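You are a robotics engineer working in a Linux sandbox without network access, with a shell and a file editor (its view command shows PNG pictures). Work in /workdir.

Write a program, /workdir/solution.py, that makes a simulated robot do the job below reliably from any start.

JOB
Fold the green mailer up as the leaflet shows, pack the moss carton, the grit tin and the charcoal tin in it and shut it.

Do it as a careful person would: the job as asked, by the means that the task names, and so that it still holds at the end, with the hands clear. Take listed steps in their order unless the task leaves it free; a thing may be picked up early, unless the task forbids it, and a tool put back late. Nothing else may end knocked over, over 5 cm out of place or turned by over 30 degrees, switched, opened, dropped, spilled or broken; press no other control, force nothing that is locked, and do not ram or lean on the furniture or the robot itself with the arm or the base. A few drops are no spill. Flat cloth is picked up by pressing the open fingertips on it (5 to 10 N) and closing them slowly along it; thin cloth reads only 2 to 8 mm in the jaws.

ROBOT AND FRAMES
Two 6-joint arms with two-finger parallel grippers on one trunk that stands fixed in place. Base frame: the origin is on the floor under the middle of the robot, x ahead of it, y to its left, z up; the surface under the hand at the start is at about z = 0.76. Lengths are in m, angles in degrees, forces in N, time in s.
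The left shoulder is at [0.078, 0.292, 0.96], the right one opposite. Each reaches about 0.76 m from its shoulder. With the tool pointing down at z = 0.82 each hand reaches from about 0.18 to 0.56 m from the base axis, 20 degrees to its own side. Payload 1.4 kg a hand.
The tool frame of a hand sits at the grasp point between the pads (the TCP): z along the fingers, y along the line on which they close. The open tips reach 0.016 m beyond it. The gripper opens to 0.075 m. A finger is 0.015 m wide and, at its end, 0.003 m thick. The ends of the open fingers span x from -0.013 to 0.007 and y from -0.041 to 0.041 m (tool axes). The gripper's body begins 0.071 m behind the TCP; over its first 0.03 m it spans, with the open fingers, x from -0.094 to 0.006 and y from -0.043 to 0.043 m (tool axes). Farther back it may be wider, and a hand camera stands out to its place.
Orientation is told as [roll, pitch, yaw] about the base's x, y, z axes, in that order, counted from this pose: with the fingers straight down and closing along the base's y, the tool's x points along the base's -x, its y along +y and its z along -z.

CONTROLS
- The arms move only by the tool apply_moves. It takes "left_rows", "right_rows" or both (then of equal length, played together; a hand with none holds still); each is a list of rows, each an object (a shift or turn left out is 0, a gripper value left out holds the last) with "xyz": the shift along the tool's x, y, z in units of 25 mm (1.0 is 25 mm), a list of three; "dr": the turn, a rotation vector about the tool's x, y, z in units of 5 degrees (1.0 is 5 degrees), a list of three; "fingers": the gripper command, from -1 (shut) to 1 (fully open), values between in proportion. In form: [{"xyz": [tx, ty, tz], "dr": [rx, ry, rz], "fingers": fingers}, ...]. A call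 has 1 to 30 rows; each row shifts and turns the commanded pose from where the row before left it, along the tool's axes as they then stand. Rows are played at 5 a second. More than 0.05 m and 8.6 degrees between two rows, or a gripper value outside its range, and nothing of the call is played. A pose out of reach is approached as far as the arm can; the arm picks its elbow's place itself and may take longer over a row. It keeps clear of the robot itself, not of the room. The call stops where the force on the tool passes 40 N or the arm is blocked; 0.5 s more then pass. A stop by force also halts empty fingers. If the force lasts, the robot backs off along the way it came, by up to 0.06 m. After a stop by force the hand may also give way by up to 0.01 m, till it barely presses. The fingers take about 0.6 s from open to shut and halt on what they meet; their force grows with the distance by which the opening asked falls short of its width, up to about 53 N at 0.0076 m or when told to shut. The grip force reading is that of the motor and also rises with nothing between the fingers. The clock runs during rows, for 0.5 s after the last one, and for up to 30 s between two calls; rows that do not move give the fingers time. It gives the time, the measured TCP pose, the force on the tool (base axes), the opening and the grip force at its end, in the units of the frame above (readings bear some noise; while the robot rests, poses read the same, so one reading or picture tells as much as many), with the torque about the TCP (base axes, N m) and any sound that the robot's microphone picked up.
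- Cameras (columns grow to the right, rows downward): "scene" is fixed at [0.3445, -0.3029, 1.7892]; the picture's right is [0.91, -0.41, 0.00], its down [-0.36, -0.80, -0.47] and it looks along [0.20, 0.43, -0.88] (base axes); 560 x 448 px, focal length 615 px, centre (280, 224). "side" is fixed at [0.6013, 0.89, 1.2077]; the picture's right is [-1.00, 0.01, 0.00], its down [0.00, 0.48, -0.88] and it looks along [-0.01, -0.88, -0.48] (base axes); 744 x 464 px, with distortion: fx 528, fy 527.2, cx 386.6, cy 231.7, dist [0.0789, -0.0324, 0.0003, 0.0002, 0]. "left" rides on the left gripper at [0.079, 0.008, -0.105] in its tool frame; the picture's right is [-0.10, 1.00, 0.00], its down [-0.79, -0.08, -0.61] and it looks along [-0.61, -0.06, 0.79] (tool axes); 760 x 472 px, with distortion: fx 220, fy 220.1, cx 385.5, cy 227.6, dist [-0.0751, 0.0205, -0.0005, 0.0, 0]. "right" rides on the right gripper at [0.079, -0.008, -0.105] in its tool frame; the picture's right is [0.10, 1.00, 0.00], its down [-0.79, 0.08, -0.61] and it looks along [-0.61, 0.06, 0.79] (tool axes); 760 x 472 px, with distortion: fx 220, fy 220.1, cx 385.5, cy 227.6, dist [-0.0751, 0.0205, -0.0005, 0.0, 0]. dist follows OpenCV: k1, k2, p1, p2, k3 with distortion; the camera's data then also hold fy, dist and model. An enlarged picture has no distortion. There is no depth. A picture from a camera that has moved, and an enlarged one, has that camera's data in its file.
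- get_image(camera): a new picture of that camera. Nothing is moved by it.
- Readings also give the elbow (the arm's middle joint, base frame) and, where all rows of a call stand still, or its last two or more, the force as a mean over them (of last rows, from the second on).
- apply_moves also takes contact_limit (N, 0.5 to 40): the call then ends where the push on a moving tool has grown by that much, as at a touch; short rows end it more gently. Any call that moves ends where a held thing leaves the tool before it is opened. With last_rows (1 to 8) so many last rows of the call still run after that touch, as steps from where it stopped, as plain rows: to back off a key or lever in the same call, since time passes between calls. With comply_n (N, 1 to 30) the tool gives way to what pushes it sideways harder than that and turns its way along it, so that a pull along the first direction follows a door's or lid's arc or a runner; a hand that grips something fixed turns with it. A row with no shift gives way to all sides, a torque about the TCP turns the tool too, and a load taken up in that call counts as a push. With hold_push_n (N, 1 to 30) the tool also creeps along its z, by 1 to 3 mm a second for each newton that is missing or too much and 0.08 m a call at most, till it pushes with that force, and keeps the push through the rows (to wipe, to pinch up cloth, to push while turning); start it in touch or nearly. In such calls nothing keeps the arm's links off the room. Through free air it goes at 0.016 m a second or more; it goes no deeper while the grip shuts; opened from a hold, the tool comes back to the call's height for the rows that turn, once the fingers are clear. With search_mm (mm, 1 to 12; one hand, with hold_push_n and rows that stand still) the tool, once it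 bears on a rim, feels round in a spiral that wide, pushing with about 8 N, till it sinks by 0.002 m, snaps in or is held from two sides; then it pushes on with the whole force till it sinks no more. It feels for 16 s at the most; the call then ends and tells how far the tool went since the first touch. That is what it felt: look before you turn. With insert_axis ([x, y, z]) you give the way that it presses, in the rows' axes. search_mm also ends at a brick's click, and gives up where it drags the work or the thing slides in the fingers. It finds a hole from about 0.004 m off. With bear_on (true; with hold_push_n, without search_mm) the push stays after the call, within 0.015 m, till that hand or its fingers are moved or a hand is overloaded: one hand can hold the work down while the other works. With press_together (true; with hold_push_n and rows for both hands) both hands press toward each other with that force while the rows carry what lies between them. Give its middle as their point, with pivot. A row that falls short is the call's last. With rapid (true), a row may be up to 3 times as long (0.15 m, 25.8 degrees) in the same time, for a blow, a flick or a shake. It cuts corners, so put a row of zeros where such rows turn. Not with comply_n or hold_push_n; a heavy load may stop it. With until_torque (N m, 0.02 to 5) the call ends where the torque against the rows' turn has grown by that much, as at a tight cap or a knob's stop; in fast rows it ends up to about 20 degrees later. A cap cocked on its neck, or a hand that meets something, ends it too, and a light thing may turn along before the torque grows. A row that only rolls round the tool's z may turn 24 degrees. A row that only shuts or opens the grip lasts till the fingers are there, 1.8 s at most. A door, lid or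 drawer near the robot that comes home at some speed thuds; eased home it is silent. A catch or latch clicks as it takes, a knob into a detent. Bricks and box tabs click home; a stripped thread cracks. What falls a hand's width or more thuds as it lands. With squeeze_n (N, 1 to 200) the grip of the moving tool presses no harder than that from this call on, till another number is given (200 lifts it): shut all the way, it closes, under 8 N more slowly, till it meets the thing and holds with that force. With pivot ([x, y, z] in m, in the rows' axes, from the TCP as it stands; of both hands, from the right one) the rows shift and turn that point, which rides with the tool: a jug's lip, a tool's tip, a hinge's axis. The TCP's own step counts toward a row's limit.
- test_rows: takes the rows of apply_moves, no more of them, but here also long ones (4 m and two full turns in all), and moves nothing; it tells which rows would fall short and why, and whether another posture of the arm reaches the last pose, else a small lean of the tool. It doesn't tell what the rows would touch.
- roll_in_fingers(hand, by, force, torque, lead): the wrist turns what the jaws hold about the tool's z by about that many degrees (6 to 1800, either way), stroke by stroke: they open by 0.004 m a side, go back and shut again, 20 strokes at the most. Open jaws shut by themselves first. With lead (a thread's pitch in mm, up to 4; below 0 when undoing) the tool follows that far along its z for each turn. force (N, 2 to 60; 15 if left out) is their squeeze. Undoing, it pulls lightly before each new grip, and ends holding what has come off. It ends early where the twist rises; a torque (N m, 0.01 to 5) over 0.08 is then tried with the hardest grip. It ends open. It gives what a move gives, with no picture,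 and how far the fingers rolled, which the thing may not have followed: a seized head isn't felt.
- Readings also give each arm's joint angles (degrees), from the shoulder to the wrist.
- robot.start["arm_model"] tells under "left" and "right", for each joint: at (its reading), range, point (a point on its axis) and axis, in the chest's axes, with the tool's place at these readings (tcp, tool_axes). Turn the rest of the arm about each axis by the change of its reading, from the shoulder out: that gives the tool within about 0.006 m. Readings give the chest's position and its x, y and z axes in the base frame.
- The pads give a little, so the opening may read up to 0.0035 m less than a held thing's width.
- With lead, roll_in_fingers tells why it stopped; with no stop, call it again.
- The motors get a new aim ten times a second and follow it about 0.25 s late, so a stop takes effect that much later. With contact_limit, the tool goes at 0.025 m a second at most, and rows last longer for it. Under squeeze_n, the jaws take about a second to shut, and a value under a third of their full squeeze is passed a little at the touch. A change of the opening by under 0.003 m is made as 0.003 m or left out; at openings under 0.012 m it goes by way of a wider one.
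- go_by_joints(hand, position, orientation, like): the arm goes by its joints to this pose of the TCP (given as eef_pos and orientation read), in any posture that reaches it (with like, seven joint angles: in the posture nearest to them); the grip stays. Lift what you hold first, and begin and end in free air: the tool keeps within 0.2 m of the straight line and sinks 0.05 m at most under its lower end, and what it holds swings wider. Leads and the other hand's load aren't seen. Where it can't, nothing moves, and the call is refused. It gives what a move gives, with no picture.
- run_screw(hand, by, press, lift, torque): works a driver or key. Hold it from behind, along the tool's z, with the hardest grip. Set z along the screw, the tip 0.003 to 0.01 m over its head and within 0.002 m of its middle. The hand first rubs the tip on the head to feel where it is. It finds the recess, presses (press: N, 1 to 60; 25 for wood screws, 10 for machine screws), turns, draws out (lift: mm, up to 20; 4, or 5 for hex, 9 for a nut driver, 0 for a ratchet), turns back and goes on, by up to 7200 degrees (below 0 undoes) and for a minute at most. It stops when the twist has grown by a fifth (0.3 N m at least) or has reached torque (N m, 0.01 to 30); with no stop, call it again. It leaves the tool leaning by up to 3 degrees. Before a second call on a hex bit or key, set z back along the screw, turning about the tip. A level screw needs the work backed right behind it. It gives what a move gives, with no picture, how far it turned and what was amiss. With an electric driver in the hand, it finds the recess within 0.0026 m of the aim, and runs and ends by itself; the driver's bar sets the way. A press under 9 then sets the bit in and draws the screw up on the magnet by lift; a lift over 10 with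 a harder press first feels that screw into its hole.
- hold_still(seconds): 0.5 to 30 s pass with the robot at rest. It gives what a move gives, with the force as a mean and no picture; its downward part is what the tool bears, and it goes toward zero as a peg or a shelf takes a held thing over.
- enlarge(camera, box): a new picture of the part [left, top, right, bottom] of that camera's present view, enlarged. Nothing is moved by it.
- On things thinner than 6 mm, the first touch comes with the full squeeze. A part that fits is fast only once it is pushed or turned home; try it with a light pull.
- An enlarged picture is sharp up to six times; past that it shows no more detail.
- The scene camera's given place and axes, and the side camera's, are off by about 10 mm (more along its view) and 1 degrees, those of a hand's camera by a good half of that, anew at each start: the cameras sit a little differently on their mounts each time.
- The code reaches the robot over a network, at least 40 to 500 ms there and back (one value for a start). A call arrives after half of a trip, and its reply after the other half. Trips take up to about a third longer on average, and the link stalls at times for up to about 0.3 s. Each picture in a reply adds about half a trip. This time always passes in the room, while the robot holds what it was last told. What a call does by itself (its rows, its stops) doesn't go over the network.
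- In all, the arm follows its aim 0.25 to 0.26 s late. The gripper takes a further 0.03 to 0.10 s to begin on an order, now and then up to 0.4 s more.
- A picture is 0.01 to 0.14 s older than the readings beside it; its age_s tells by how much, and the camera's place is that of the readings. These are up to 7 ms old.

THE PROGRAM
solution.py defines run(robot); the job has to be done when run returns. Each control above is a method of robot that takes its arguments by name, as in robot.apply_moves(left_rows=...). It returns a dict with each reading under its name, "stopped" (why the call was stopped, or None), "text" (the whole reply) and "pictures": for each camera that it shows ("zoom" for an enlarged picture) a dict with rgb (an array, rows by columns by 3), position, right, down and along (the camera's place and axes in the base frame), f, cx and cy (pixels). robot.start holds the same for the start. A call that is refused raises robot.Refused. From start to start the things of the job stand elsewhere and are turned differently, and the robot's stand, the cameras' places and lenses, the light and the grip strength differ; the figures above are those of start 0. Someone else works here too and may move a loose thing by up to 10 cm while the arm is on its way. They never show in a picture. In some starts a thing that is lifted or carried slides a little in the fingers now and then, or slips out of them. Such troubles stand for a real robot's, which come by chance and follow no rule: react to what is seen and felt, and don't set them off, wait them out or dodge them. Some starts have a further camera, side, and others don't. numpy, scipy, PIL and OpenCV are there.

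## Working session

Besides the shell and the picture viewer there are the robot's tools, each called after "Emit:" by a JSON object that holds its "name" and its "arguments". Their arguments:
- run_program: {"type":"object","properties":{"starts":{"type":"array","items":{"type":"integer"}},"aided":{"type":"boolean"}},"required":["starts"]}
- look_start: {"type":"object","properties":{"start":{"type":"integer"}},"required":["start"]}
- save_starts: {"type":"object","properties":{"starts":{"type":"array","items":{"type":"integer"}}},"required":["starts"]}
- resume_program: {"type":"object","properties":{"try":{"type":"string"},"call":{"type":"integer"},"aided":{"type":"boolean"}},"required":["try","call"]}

Start 0 reads:
time_s: 0.0
left_eef_pos: [0.2795, 0.1844, 1.0068]
left_orientation: [0.2, 0.0, 0.0]
left_wrist_force: [-0.2, 0.5, 0.1]
left_moment: [0.01, 0.01, -0.01]
left_opening: 0.075
left_gripper_force: 0.1
left_joint angles: [23.8, 3.6, 0.0, 94.8, 81.7, 90.2, 23.8]
left_elbow: [0.0941, 0.2851, 1.2232]
right_eef_pos: [0.3532, -0.4961, 0.9304]
right_orientation: [-1.0, -0.4, -0.2]
right_wrist_force: [0.1, -0.3, 0.1]
right_moment: [-0.02, 0.0, -0.03]
right_opening: 0.075
right_gripper_force: 0.0
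right_joint angles: [-29.9, 26.0, 0.0, 83.8, 69.4, 90.7, -29.7]
right_elbow: [0.1769, -0.368, 1.1968]
chest position: [0.0, 0.0001, 0.96]
chest axes: [[1.0, -0.0004, 0.0], [0.0004, 1.0, 0.0], [0.0, 0.0, 1.0]]
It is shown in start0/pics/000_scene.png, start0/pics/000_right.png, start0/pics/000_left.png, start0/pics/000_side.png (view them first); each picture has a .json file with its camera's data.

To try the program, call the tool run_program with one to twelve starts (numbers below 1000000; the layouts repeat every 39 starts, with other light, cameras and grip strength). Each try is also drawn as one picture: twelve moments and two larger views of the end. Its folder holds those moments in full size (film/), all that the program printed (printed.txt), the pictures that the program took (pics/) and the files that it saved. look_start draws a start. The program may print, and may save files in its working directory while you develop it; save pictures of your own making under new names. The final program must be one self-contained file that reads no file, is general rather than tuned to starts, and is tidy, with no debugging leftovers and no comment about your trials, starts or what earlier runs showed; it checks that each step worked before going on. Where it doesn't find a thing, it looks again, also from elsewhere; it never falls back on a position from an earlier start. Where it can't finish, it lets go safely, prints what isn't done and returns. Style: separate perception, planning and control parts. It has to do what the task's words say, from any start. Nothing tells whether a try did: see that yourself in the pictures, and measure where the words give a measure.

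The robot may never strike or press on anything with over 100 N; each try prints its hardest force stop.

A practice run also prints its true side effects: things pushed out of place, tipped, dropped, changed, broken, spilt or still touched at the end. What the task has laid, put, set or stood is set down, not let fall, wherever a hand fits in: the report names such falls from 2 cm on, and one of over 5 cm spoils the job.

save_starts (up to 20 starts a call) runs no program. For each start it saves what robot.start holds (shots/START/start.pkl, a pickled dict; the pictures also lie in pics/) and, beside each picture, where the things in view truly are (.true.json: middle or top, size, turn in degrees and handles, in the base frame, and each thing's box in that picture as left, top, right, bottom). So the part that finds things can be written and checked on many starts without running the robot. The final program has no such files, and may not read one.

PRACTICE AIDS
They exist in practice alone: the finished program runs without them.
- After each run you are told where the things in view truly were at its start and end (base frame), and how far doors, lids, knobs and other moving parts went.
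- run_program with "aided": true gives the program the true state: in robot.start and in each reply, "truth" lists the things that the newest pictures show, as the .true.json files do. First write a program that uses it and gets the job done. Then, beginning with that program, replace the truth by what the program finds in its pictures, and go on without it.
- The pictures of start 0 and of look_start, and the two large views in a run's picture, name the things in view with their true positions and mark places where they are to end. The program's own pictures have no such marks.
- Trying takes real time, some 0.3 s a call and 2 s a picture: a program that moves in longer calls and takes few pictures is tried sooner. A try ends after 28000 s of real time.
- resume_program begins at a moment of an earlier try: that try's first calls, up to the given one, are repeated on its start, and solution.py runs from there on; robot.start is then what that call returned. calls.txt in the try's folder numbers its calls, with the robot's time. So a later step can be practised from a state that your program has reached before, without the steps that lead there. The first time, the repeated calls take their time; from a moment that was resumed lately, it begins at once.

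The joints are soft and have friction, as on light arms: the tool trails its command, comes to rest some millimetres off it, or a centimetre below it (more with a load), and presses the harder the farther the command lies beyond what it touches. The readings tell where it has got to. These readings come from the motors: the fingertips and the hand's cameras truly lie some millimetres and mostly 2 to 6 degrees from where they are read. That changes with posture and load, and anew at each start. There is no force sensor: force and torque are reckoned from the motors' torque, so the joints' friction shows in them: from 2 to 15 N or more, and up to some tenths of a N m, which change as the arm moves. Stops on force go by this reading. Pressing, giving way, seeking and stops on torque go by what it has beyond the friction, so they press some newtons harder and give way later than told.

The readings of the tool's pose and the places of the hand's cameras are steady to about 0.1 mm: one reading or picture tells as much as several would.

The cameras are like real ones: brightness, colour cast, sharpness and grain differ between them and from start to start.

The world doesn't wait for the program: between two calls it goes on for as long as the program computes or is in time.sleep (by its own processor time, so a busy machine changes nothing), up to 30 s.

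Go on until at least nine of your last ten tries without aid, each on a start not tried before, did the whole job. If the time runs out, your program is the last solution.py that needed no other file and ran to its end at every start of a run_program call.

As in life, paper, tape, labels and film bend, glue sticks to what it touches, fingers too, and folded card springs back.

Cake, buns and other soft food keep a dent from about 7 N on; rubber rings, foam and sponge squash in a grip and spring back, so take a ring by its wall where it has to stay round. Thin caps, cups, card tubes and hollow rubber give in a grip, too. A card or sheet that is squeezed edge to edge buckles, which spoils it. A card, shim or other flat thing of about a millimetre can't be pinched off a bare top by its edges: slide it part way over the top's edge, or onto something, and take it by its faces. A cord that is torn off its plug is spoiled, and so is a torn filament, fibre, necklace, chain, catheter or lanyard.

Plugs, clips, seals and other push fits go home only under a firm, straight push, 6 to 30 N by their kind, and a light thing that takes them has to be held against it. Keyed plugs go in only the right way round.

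```bash
cd /workdir; ls -laR . | head -50; for f in start0/pics/*.json; do echo $f; cat $f; echo; done; nproc; free -g; python3 -c "import cv2, scipy, numpy, sys; print(cv2.__version__, scipy.__version__, numpy.__version__, sys.version)"
```

```text
.:
total 16
drwxr-xr-x  4 agent agent 4096 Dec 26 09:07 .
drwxr-xr-x 22 root  root  4096 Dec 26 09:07 ..
drwxr-xr-x  2 agent agent 4096 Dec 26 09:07 pics
drwxr-xr-x  3 agent agent 4096 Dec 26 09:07 start0

./pics:
total 8
drwxr-xr-x 2 agent agent 4096 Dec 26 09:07 .
drwxr-xr-x 4 agent agent 4096 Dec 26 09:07 ..

./start0:
total 12
drwxr-xr-x 3 agent agent 4096 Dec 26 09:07 .
drwxr-xr-x 4 agent agent 4096 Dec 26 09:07 ..
drwxr-xr-x 2 agent agent 4096 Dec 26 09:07 pics

./start0/pics:
total 1920
drwxr-xr-x 2 agent agent   4096 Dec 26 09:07 .
drwxr-xr-x 3 agent agent   4096 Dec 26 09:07 ..
-rw-r--r-- 1 agent agent    270 Jan  1  1970 000_left.json
-rw-r--r-- 1 agent agent 565975 Jan  1  1970 000_left.png
-rw-r--r-- 1 agent agent    274 Jan  1  1970 000_right.json
-rw-r--r-- 1 agent agent 506825 Jan  1  1970 000_right.png
-rw-r--r-- 1 agent agent    197 Jan  1  1970 000_scene.json
-rw-r--r-- 1 agent agent 357460 Jan  1  1970 000_scene.png
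-rw-r--r-- 1 agent agent    268 Jan  1  1970 000_side.json
-rw-r--r-- 1 agent agent 502812 Jan  1  1970 000_side.png
start0/pics/000_left.json
{"position": [0.1988, 0.192, 1.1114], "right": [0.097, 0.9953, 0.003], "down": [0.7862, -0.0784, 0.6131], "along": [0.6104, -0.0571, -0.79], "f": 220.0, "cx": 385.5, "cy": 227.6, "fy": 220.1, "dist": [-0.0751, 0.0205, -0.0005, 0.0, 0], "model": "radial", "age_s": 0.017}
start0/pics/000_right.json
{"position": [0.2726, -0.502, 1.0356], "right": [-0.0956, 0.9953, -0.0189], "down": [0.782, 0.0868, 0.6172], "along": [0.6159, 0.0443, -0.7866], "f": 220.0, "cx": 385.5, "cy": 227.6, "fy": 220.1, "dist": [-0.0751, 0.0205, -0.0005, 0.0, 0], "model": "radial", "age_s": 0.043}
start0/pics/000_scene.json
{"position": [0.3445, -0.3029, 1.7892], "right": [0.9103, -0.414, 0.0], "down": [-0.365, -0.8026, -0.4717], "along": [0.1953, 0.4294, -0.8817], "f": 615.4, "cx": 280.0, "cy": 224.0, "age_s": 0.017}
start0/pics/000_side.json
{"position": [0.6013, 0.89, 1.2077], "right": [-1.0, 0.0064, 0.0], "down": [0.003, 0.476, -0.8795], "along": [-0.0056, -0.8794, -0.476], "f": 528.0, "cx": 386.6, "cy": 231.7, "fy": 527.2, "dist": [0.0789, -0.0324, 0.0003, 0.0002, 0], "model": "radial", "age_s": 0.036}
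2
               total        used        free      shared  buff/cache   available
Mem:               3           0           3           0           0           3
Swap:              0           0           0
4.12.0 1.16.1 2.3.5 3.13.15 (main, Aug  5 2026, 12:25:43) [GCC 15.3.0]
```

View /workdir/start0/pics/000_scene.png

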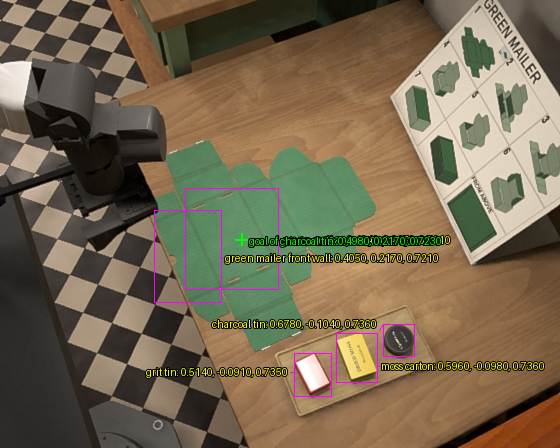

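View /workdir/start0/pics/000_side.png

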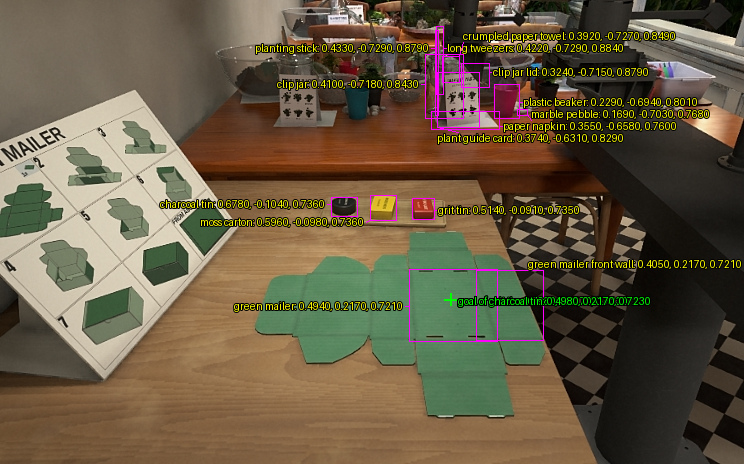

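View /workdir/start0/pics/000_left.png

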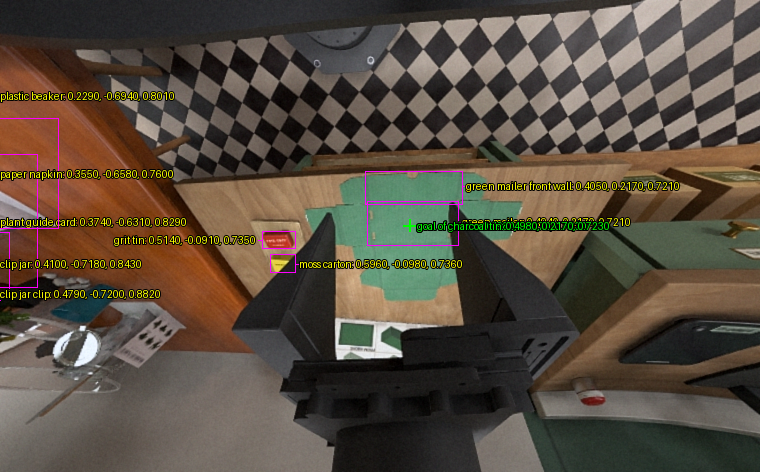

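View /workdir/start0/pics/000_right.png

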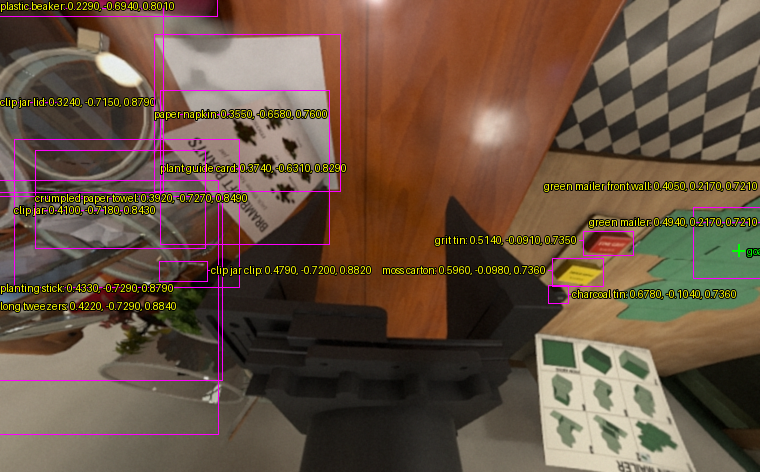

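Emit:
{"name": "save_starts", "arguments": {"starts": [0,1,2,3,4,5,6,7,8,9,10,11,12,13,14,15,16,17,18,19]}}

```text
shots/0: start.pkl, pics/000_scene.true.json, pics/000_right.true.json, pics/000_left.true.json, pics/000_side.true.json
shots/1: start.pkl, pics/000_scene.true.json, pics/000_right.true.json, pics/000_left.true.json, pics/000_side.true.json
shots/2: start.pkl, pics/000_scene.true.json, pics/000_right.true.json, pics/000_left.true.json, pics/000_side.true.json
shots/3: start.pkl, pics/000_scene.true.json, pics/000_right.true.json, pics/000_left.true.json, pics/000_side.true.json
shots/4: start.pkl, pics/000_scene.true.json, pics/000_right.true.json, pics/000_left.true.json, pics/000_side.true.json
shots/5: start.pkl, pics/000_scene.true.json, pics/000_right.true.json, pics/000_left.true.json, pics/000_side.true.json
shots/6: start.pkl, pics/000_scene.true.json, pics/000_right.true.json, pics/000_left.true.json, pics/000_side.true.json
shots/7: start.pkl, pics/000_scene.true.json, pics/000_right.true.json, pics/000_left.true.json, pics/000_side.true.json
shots/8: start.pkl, pics/000_scene.true.json, pics/000_right.true.json, pics/000_left.true.json, pics/000_side.true.json
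shots/9: start.pkl, pics/000_scene.true.json, pics/000_right.true.json, pics/000_left.true.json, pics/000_side.true.json
shots/10: start.pkl, pics/000_scene.true.json, pics/000_right.true.json, pics/000_left.true.json, pics/000_side.true.json
shots/11: start.pkl, pics/000_scene.true.json, pics/000_right.true.json, pics/000_left.true.json, pics/000_side.true.json
shots/12: start.pkl, pics/000_scene.true.json, pics/000_right.true.json, pics/000_left.true.json, pics/000_side.true.json
shots/13: start.pkl, pics/000_scene.true.json, pics/000_right.true.json, pics/000_left.true.json, pics/000_side.true.json
shots/14: start.pkl, pics/000_scene.true.json, pics/000_right.true.json, pics/000_left.true.json, pics/000_side.true.json
shots/15: start.pkl, pics/000_scene.true.json, pics/000_right.true.json, pics/000_left.true.json, pics/000_side.true.json
shots/16: start.pkl, pics/000_scene.true.json, pics/000_right.true.json, pics/000_left.true.json, pics/000_side.true.json
shots/17: start.pkl, pics/000_scene.true.json, pics/000_right.true.json, pics/000_left.true.json, pics/000_side.true.json
shots/18: start.pkl, pics/000_scene.true.json, pics/000_right.true.json, pics/000_left.true.json, pics/000_side.true.json
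shots/19: start.pkl, pics/000_scene.true.json, pics/000_right.true.json, pics/000_left.true.json, pics/000_side.true.json
```

```bash
cd /workdir; cat > solution.py <<'E'
import numpy as np
def run(robot):
    print(robot.start.keys())
    print(robot.start['text'])
    print(robot.start['arm_model'])
    print(robot.start.get('truth'))
    print([a for a in dir(robot)])
    r=robot.enlarge(camera='scene',box=[380,0,560,270])
    print(r.keys(), r['text'])
    for b in ([0,80,250,390],[0,140,125,265],[60,90,185,215],[0,250,125,375],[100,190,235,310]):
        r=robot.enlarge(camera='side',box=b)
    for b in ([450,10,540,100],[470,70,560,160],[410,40,500,130],[430,90,520,180],[470,140,560,230],[390,70,480,160],[430,170,530,270],[140,120,390,370],[260,290,450,430]):
        r=robot.enlarge(camera='scene',box=b)
    r=robot.enlarge(camera='side',box=[240,220,560,430])
E
```

```text
(no output)
```

Emit:
{"name": "run_program", "arguments": {"starts": [0], "aided": true}}

```text
start 0: the program ran to its end; ended at 4 s after 16 calls; force stops 0; side effects: none; picture: runs/002_start0/film.png
truly, at the start (base frame, m): green mailer middle [0.494, 0.217, 0.721], turned -90.0 degrees; moss carton middle [0.596, -0.098, 0.736], turned 83.0 degrees; green mailer inside top [0.498, 0.217, 0.723], turned -90.0 degrees; grit tin middle [0.514, -0.091, 0.735], turned 91.0 degrees; charcoal tin middle [0.678, -0.104, 0.736], turned 90.0 degrees; plant guide card middle [0.374, -0.631, 0.829], turned -158.0 degrees; clip jar lid middle [0.324, -0.715, 0.879], turned to 220.0 degrees (shut 0.0, open 220.0); paper napkin middle [0.355, -0.658, 0.76], its own corners [[0.435, -0.569, 0.76], [0.265, -0.578, 0.76], [0.274, -0.747, 0.76], [0.444, -0.739, 0.76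]], 100% lying open; long tweezers middle [0.422, -0.729, 0.884], turned -159.0 degrees; clip jar middle [0.41, -0.718, 0.843], turned 88.0 degrees; planting stick middle [0.433, -0.729, 0.879], turned -158.0 degrees; crumpled paper towel middle [0.392, -0.727, 0.849], turned -168.0 degrees; clip jar clip middle [0.479, -0.72, 0.882], turned to 150.0 degrees (shut 0.0, open 150.0); plastic beaker middle [0.229, -0.694, 0.801], turned 180.0 degrees; green mailer front wall middle [0.405, 0.217, 0.721], turned to 0.0 degrees (shut 90.0, open 0.0); marble pebble middle [0.169, -0.703, 0.768], turned 7.0 degrees
truly, at the end (base frame, m): green mailer middle [0.494, 0.217, 0.721], turned -90.0 degrees; moss carton middle [0.596, -0.098, 0.736], turned 83.0 degrees; green mailer inside top [0.498, 0.217, 0.723], turned -90.0 degrees; grit tin middle [0.514, -0.091, 0.735], turned 91.0 degrees; charcoal tin middle [0.678, -0.104, 0.736], turned 90.0 degrees; plant guide card middle [0.374, -0.631, 0.829], turned -158.0 degrees; clip jar lid middle [0.324, -0.715, 0.879], turned to 220.0 degrees (shut 0.0, open 220.0); paper napkin middle [0.355, -0.658, 0.76], its own corners [[0.435, -0.569, 0.76], [0.265, -0.578, 0.76], [0.274, -0.747, 0.76], [0.444, -0.739, 0.76]], 100% lying open; long tweezers middle [0.422, -0.729, 0.884], turned -159.0 degrees; clip jar middle [0.41, -0.718, 0.843], turned 88.0 degrees; planting stick middle [0.433, -0.729, 0.879], turned -158.0 degrees; crumpled paper towel middle [0.392, -0.727, 0.849], turned -168.0 degrees; clip jar clip middle [0.479, -0.72, 0.882], turned to 150.0 degrees (shut 0.0, open 150.0); plastic beaker middle [0.229, -0.694, 0.801], turned 180.0 degrees; green mailer front wall middle [0.405, 0.217, 0.721], turned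 to 0.0 degrees (shut 90.0, open 0.0); marble pebble middle [0.169, -0.703, 0.768], turned 7.0 degrees
truly, parts that move: clip jar lid turns from 0 (shut) to 220 (open) degrees: 220 at the start, 220 to 220 on the way, 220 at the end; clip jar clip turns from 0 (shut) to 150 (open) degrees: 150 at the start, 150 to 150 on the way, 150 at the end; green mailer front wall turns from 90 (shut) to 0 (open) degrees: 0 at the start, 0 to 0 on the way, 0 at the end
31, 0.829], 'size': [0.105, 0.065, 0.136], 'yaw': -158.0, 'tilt': 0, 'foot_top_z': [0.76, 0.897]}, {'name': 'clip jar lid', 'centre': [0.324, -0.715, 0.879], 'handles': [[0.29, -0.714, 0.85]], 'moves': 'turns', 'axis': [-0.04, -1.0, 0.0], 'pivot': [0.358, -0.716, 0.921], 'now': 220.0, 'shut_open': [0.0, 220.0]}, {'name': 'paper napkin', 'centre': [0.355, -0.658, 0.76], 'corners': [[0.274, -0.747, 0.76], [0.444, -0.739, 0.76], [0.435, -0.569, 0.76], [0.265, -0.578, 0.76]], 'top_z': 0.76, 'own_corners': [[0.435, -0.569, 0.76], [0.265, -0.578, 0.76], [0.274, -0.747, 0.76], [0.444, -0.739, 0.76]], 'lies_open': 1.0}, {'name': 'long tweezers', 'centre': [0.422, -0.729, 0.884], 'size': [0.008, 0.01, 0.26], 'yaw': -159.0, 'tilt': 26, 'foot_top_z': [0.765, 1.004]}, {'name': 'clip jar', 'centre': [0.41, -0.718, 0.843], 'size': [0.108, 0.107, 0.165], 'yaw': 88.0, 'tilt': 0, 'foot_top_z': [0.76, 0.925]}, {'name': 'planting stick', 'centre': [0.433, -0.729, 0.879], 'size': [0.006, 0.006, 0.24], 'yaw': -158.0, 'tilt': 20, 'foot_top_z': [0.765, 0.993]}, {'name': 'crumpled paper towel', 'centre': [0.392, -0.727, 0.849], 'size': [0.05, 0.066, 0.167], 'yaw': -168.0, 'tilt': 0, 'foot_top_z': [0.765, 0.933]}, {'name': 'clip jar clip', 'centre': [0.479, -0.72, 0.882], 'handles': [[0.483, -0.72, 0.875]], 'moves': 'turns', 'axis': [0.04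, 1.0, 0.0], 'pivot': [0.467, -0.72, 0.903], 'now': 150.0, 'shut_open': [0.0, 150.0]}, {'name': 'plastic beaker', 'centre': [0.229, -0.694, 0.801], 'size': [0.073, 0.069, 0.082], 'yaw': 180.0, 'tilt': 0, 'foot_top_z': [0.76, 0.842]}, {'name': 'green mailer front wall', 'centre': [0.405, 0.217, 0.721], 'moves': 'turns', 'axis': [0.0, 1.0, 0.0], 'pivot': [0.437, 0.217, 0.721], 'now': 0.0, 'shut_open': [90.0, 0.0]}, {'name': 'marble pebble', 'centre': [0.169, -0.703, 0.768], 'size': [0.029, 0.018, 0.015], 'yaw': 7.0, 'tilt': 0, 'foot_top_z': [0.76, 0.775]}]
['Refused', '__class__', '__delattr__', '__dict__', '__dir__', '__doc__', '__eq__', '__firstlineno__', '__format__', '__ge__', '__getattr__', '__getattribute__', '__getstate__', '__gt__', '__hash__', '__init__', '__init_subclass__', '__le__', '__lt__', '__module__', '__ne__', '__new__', '__reduce__', '__reduce_ex__', '__repr__', '__setattr__', '__sizeof__', '__static_attributes__', '__str__', '__subclasshook__', '__weakref__', '_answer', '_n', 'start']
dict_keys(['stopped', 'text', '1.66 times; it has an f, cx and cy of its own', 'truth', 'pictures']) 1.66 times; it has an f, cx and cy of its own
```

```bash
cd /workdir; ls runs runs/002_start0 runs/002_start0/*; head -c 9000 runs/002_start0/printed.txt; cat runs/002_start0/calls.txt; cat shots/0/pics/000_scene.true.json
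```

```text
runs/002_start0/calls.txt
runs/002_start0/film.png
runs/002_start0/printed.txt
runs/002_start0/solution.py

runs:
002_start0

runs/002_start0:
calls.txt
film
film.png
pics
printed.txt
solution.py

runs/002_start0/film:
00_0s.png
01_0s.png
02_0s.png
03_0s.png
04_0s.png
05_0s.png
06_4s.png
07_4s.png
08_4s.png
09_4s.png
10_4s.png
11_4s.png

runs/002_start0/pics:
000_left.json
000_left.png
000_right.json
000_right.png
000_scene.json
000_scene.png
000_side.json
000_side.png
001_zoom.json
001_zoom.png
002_zoom.json
002_zoom.png
003_zoom.json
003_zoom.png
004_zoom.json
004_zoom.png
005_zoom.json
005_zoom.png
006_zoom.json
006_zoom.png
007_zoom.json
007_zoom.png
008_zoom.json
008_zoom.png
009_zoom.json
009_zoom.png
010_zoom.json
010_zoom.png
011_zoom.json
011_zoom.png
012_zoom.json
012_zoom.png
013_zoom.json
013_zoom.png
014_zoom.json
014_zoom.png
015_zoom.json
015_zoom.png
016_zoom.json
016_zoom.png
dict_keys(['stopped', 'text', 'time_s', 'left_eef_pos', 'left_orientation', 'left_wrist_force', 'left_moment', 'left_opening', 'left_gripper_force', 'left_joint angles', 'left_elbow', 'right_eef_pos', 'right_orientation', 'right_wrist_force', 'right_moment', 'right_opening', 'right_gripper_force', 'right_joint angles', 'right_elbow', 'chest position', 'chest axes', 'truth', 'pictures', 'arm_model'])
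time_s: 0.0
left_eef_pos: [0.2795, 0.1844, 1.0068]
left_orientation: [0.2, 0.0, 0.0]
left_wrist_force: [-0.2, 0.5, 0.1]
left_moment: [0.01, 0.01, -0.01]
left_opening: 0.075
left_gripper_force: 0.1
left_joint angles: [23.8, 3.6, 0.0, 94.8, 81.7, 90.2, 23.8]
left_elbow: [0.0941, 0.2851, 1.2232]
right_eef_pos: [0.3532, -0.4961, 0.9304]
right_orientation: [-1.0, -0.4, -0.2]
right_wrist_force: [0.1, -0.3, 0.1]
right_moment: [-0.02, 0.0, -0.03]
right_opening: 0.075
right_gripper_force: 0.0
right_joint angles: [-29.9, 26.0, 0.0, 83.8, 69.4, 90.7, -29.7]
right_elbow: [0.1769, -0.368, 1.1968]
chest position: [0.0, 0.0001, 0.96]
chest axes: [[1.0, -0.0004, 0.0], [0.0004, 1.0, 0.0], [0.0, 0.0, 1.0]]
{'left': {'at': [23.79, 3.6, 0.0, 94.77, 81.66, 90.19, 23.78], 'range': [[-148.0, 173.0], [-88.0, 118.0], [0.0, 0.0], [2.0, 175.0], [-88.0, 88.0], [2.0, 178.0], [-118.0, 118.0]], 'point': [[0.06, 0.3, -0.0409], [0.0783, 0.2919, 0.0], [0.0783, 0.2919, 0.0], [0.0935, 0.2852, 0.2635], [0.3233, 0.1839, 0.2872], [0.3594, 0.168, 0.2131], [0.3233, 0.1841, 0.1779]], 'axis': [[0.0, 0.0, -1.0], [0.4034, 0.915, 0.0], [0.0, 0.0, 0.0], [0.4034, 0.915, 0.0], [0.4034, 0.915, 0.0], [0.915, -0.4034, -0.0006], [-0.0008, -0.0033, 1.0]], 'slides': [False, False, False, False, False, False, False], 'tcp': [0.2794, 0.1845, 0.0468], 'tool_axes': [[-1.0, 0.0003, -0.0008], [0.0003, 1.0, 0.0033], [0.0008, 0.0033, -1.0]]}, 'right': {'at': [-29.89, 25.98, 0.0, 83.75, 69.38, 90.66, -29.74], 'range': [[-148.0, 173.0], [-88.0, 118.0], [0.0, 0.0], [2.0, 175.0], [-88.0, 88.0], [2.0, 178.0], [-118.0, 118.0]], 'point': [[0.06, -0.3, -0.0409], [0.0774, -0.3099, 0.0], [0.0774, -0.3099, 0.0], [0.1776, -0.3676, 0.2373], [0.3951, -0.4926, 0.2111], [0.4304, -0.5129, 0.1377], [0.3964, -0.4938, 0.1018]], 'axis': [[0.0, 0.0, 1.0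], [0.4983, 0.867, 0.0], [0.0, 0.0, 0.0], [0.4983, 0.867, 0.0], [0.4983, 0.867, 0.0], [-0.8669, 0.4982, -0.0154], [0.0076, -0.0176, -0.9998]], 'slides': [False, False, False, False, False, False, False], 'tcp': [0.3534, -0.496, -0.0295], 'tool_axes': [[-1.0, 0.0026, -0.0077], [0.0027, 0.9998, -0.0176], [0.0076, -0.0176, -0.9998]]}}
[{'name': 'green mailer', 'centre': [0.494, 0.217, 0.721], 'size': [0.186, 0.113, 0.003], 'yaw': -90.0, 'tilt': 0, 'foot_top_z': [0.72, 0.723]}, {'name': 'moss carton', 'centre': [0.596, -0.098, 0.736], 'size': [0.072, 0.046, 0.02], 'yaw': 83.0, 'tilt': 0, 'foot_top_z': [0.726, 0.746]}, {'name': 'green mailer inside', 'top': [0.498, 0.217, 0.723], 'size': [0.142, 0.086], 'yaw': -90.0}, {'name': 'grit tin', 'centre': [0.514, -0.091, 0.735], 'size': [0.062, 0.042, 0.019], 'yaw': 91.0, 'tilt': 0, 'foot_top_z': [0.726, 0.745]}, {'name': 'charcoal tin', 'centre': [0.678, -0.104, 0.736], 'size': [0.051, 0.051, 0.021], 'yaw': 90.0, 'tilt': 0, 'foot_top_z': [0.726, 0.747]}, {'name': 'plant guide card', 'centre': [0.374, -0.631, 0.829], 'size': [0.105, 0.065, 0.136], 'yaw': -158.0, 'tilt': 0, 'foot_top_z': [0.76, 0.897]}, {'name': 'clip jar lid', 'centre': [0.324, -0.715, 0.879], 'handles': [[0.29, -0.714, 0.85]], 'moves': 'turns', 'axis': [-0.04, -1.0, 0.0], 'pivot': [0.358, -0.716, 0.921], 'now': 220.0, 'shut_open': [0.0, 220.0]}, {'name': 'paper napkin', 'centre': [0.355, -0.658, 0.76], 'corners': [[0.274, -0.747, 0.76], [0.444, -0.739, 0.76], [0.435, -0.569, 0.76], [0.265, -0.578, 0.76]], 'top_z': 0.76, 'own_corners': [[0.435, -0.569, 0.76], [0.265, -0.578, 0.76], [0.274, -0.747, 0.76], [0.444, -0.739, 0.76]], 'lies_open': 1.0}, {'name': 'long tweezers', 'centre': [0.422, -0.729, 0.884], 'size': [0.008, 0.01, 0.26], 'yaw': -159.0, 'tilt': 26, 'foot_top_z':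 [0.765, 1.004]}, {'name': 'clip jar', 'centre': [0.41, -0.718, 0.843], 'size': [0.108, 0.107, 0.165], 'yaw': 88.0, 'tilt': 0, 'foot_top_z': [0.76, 0.925]}, {'name': 'planting stick', 'centre': [0.433, -0.729, 0.879], 'size': [0.006, 0.006, 0.24], 'yaw': -158.0, 'tilt': 20, 'foot_top_z': [0.765, 0.993]}, {'name': 'crumpled paper towel', 'centre': [0.392, -0.727, 0.849], 'size': [0.05, 0.066, 0.167], 'yaw': -168.0, 'tilt': 0, 'foot_top_z': [0.765, 0.933]}, {'name': 'clip jar clip', 'centre': [0.479, -0.72, 0.882], 'handles': [[0.483, -0.72, 0.875]], 'moves': 'turns', 'axis': [0.04, 1.0, 0.0], 'pivot': [0.467, -0.72, 0.903], 'now': 150.0, 'shut_open': [0.0, 150.0]}, {'name': 'plastic beaker', 'centre': [0.229, -0.694, 0.801], 'size': [0.073, 0.069, 0.082], 'yaw': 180.0, 'tilt': 0, 'foot_top_z': [0.76, 0.842]}, {'name': 'green mailer front wall', 'centre': [0.405, 0.217, 0.721], 'moves': 'turns', 'axis': [0.0, 1.0, 0.0], 'pivot': [0.437, 0.217, 0.721], 'now': 0.0, 'shut_open': [90.0, 0.0]}, {'name': 'marble pebble', 'centre': [0.169, -0.703, 0.768], 'size': [0.029, 0.018, 0.015], 'yaw': 7.0, 'tilt': 0, 'foot_top_z': [0.76, 0.775]}]
['Refused', '__class__', '__delattr__', '__dict__', '__dir__', '__doc__', '__eq__', '__firstlineno__', '__format__', '__ge__', '__getattr__', '__getattribute__', '__getstate__', '__gt__', '__hash__', '__init__', '__init_subclass__', '__le__', '__lt__', '__module__', '__ne__', '__new__', '__reduce__', '__reduce_ex__', '__repr__', '__setattr__', '__sizeof__', '__static_attributes__', '__str__', '__subclasshook__', '__weakref__', '_answer', '_n', 'start']
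dict_keys(['stopped', 'text', '1.66 times; it has an f, cx and cy of its own', 'truth', 'pictures']) 1.66 times; it has an f, cx and cy of its own
1 0.1 s enlarge
2 0.4 s enlarge
3 0.6 s enlarge
4 0.8 s enlarge
5 1.2 s enlarge
6 1.4 s enlarge
7 1.7 s enlarge
8 1.9 s enlarge
9 2.1 s enlarge
10 2.3 s enlarge
11 2.5 s enlarge
12 2.8 s enlarge
13 3.0 s enlarge
14 3.2 s enlarge
15 3.4 s enlarge
16 3.6 s enlarge
{"time_s": 0.0, "things": [{"name": "green mailer", "centre": [0.494, 0.217, 0.721], "size": [0.186, 0.113, 0.003], "yaw": -90.0, "tilt": 0, "foot_top_z": [0.72, 0.723], "box": [185, 188, 278, 289]}, {"name": "moss carton", "centre": [0.596, -0.098, 0.736], "size": [0.072, 0.046, 0.02], "yaw": 83.0, "tilt": 0, "foot_top_z": [0.726, 0.746], "box": [336, 333, 377, 382]}, {"name": "green mailer inside", "top": [0.498, 0.217, 0.723], "size": [0.142, 0.086], "yaw": -90.0}, {"name": "grit tin", "centre": [0.514, -0.091, 0.735], "size": [0.062, 0.042, 0.019], "yaw": 91.0, "tilt": 0, "foot_top_z": [0.726, 0.745], "box": [294, 353, 331, 396]}, {"name": "charcoal tin", "centre": [0.678, -0.104, 0.736], "size": [0.051, 0.051, 0.021], "yaw": 90.0, "tilt": 0, "foot_top_z": [0.726, 0.747], "box": [383, 324, 414, 356]}, {"name": "plant guide card", "centre": [0.374, -0.631, 0.829], "size": [0.105, 0.065, 0.136], "yaw": -158.0, "tilt": 0, "foot_top_z": [0.76, 0.897]}, {"name": "clip jar lid", "centre": [0.324, -0.715, 0.879], "handles": [[0.29, -0.714, 0.85]], "moves": "turns", "axis": [-0.04, -1.0, 0.0], "pivot": [0.358, -0.716, 0.921], "now": 220.0, "shut_open": [0.0, 220.0]}, {"name": "paper napkin", "centre": [0.355, -0.658, 0.76], "corners": [[0.274, -0.747, 0.76], [0.444, -0.739, 0.76], [0.435, -0.569, 0.76], [0.265, -0.578, 0.76]], "top_z": 0.76, "own_corners": [[0.435, -0.569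, 0.76], [0.265, -0.578, 0.76], [0.274, -0.747, 0.76], [0.444, -0.739, 0.76]], "lies_open": 1.0}, {"name": "long tweezers", "centre": [0.422, -0.729, 0.884], "size": [0.008, 0.01, 0.26], "yaw": -159.0, "tilt": 26, "foot_top_z": [0.765, 1.004]}, {"name": "clip jar", "centre": [0.41, -0.718, 0.843], "size": [0.108, 0.107, 0.165], "yaw": 88.0, "tilt": 0, "foot_top_z": [0.76, 0.925]}, {"name": "planting stick", "centre": [0.433, -0.729, 0.879], "size": [0.006, 0.006, 0.24], "yaw": -158.0, "tilt": 20, "foot_top_z": [0.765, 0.993]}, {"name": "crumpled paper towel", "centre": [0.392, -0.727, 0.849], "size": [0.05, 0.066, 0.167], "yaw": -168.0, "tilt": 0, "foot_top_z": [0.765, 0.933]}, {"name": "clip jar clip", "centre": [0.479, -0.72, 0.882], "handles": [[0.483, -0.72, 0.875]], "moves": "turns", "axis": [0.04, 1.0, 0.0], "pivot": [0.467, -0.72, 0.903], "now": 150.0, "shut_open": [0.0, 150.0]}, {"name": "plastic beaker", "centre": [0.229, -0.694, 0.801], "size": [0.073, 0.069, 0.082], "yaw": 180.0, "tilt": 0, "foot_top_z": [0.76, 0.842]}, {"name": "green mailer front wall", "centre": [0.405, 0.217, 0.721], "moves": "turns", "axis": [0.0, 1.0, 0.0], "pivot": [0.437, 0.217, 0.721], "now": 0.0, "shut_open": [90.0, 0.0], "box": [154, 210, 221, 302]}, {"name": "marble pebble", "centre": [0.169, -0.703, 0.768], "size": [0.029, 0.018, 0.015], "yaw": 7.0, "tilt": 0, "foot_top_z": [0.76, 0.775]}]}
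```

View /workdir/runs/002_start0/pics/002_zoom.png

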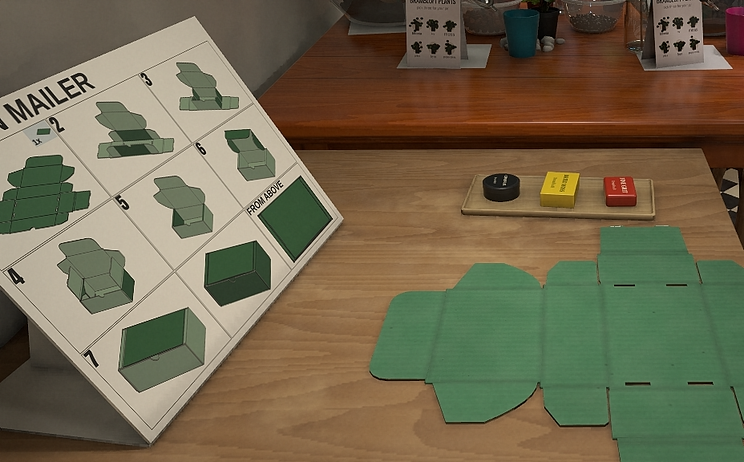

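View /workdir/runs/002_start0/pics/001_zoom.png

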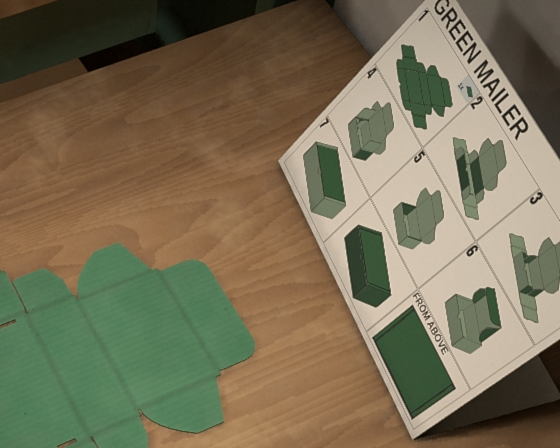

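View /workdir/runs/002_start0/pics/014_zoom.png

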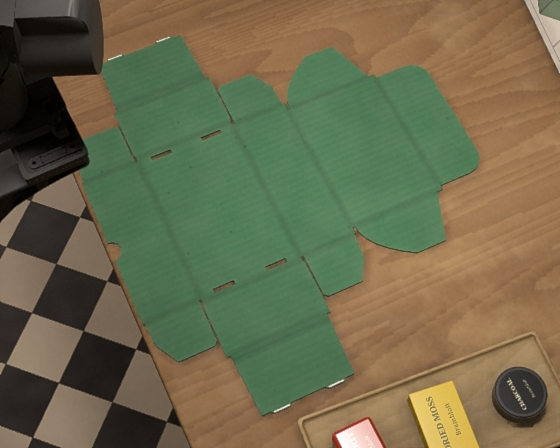

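View /workdir/runs/002_start0/pics/016_zoom.png

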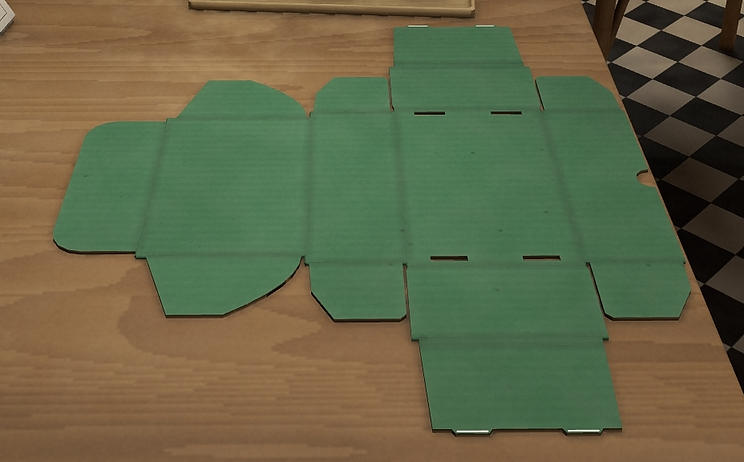

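Emit:
{"name": "save_starts", "arguments": {"starts": [20,21,22,23,24]}}

```text
shots/20: start.pkl, pics/000_scene.true.json, pics/000_right.true.json, pics/000_left.true.json, pics/000_side.true.json
shots/21: start.pkl, pics/000_scene.true.json, pics/000_right.true.json, pics/000_left.true.json, pics/000_side.true.json
shots/22: start.pkl, pics/000_scene.true.json, pics/000_right.true.json, pics/000_left.true.json, pics/000_side.true.json
shots/23: start.pkl, pics/000_scene.true.json, pics/000_right.true.json, pics/000_left.true.json, pics/000_side.true.json
shots/24: start.pkl, pics/000_scene.true.json, pics/000_right.true.json, pics/000_left.true.json, pics/000_side.true.json
```

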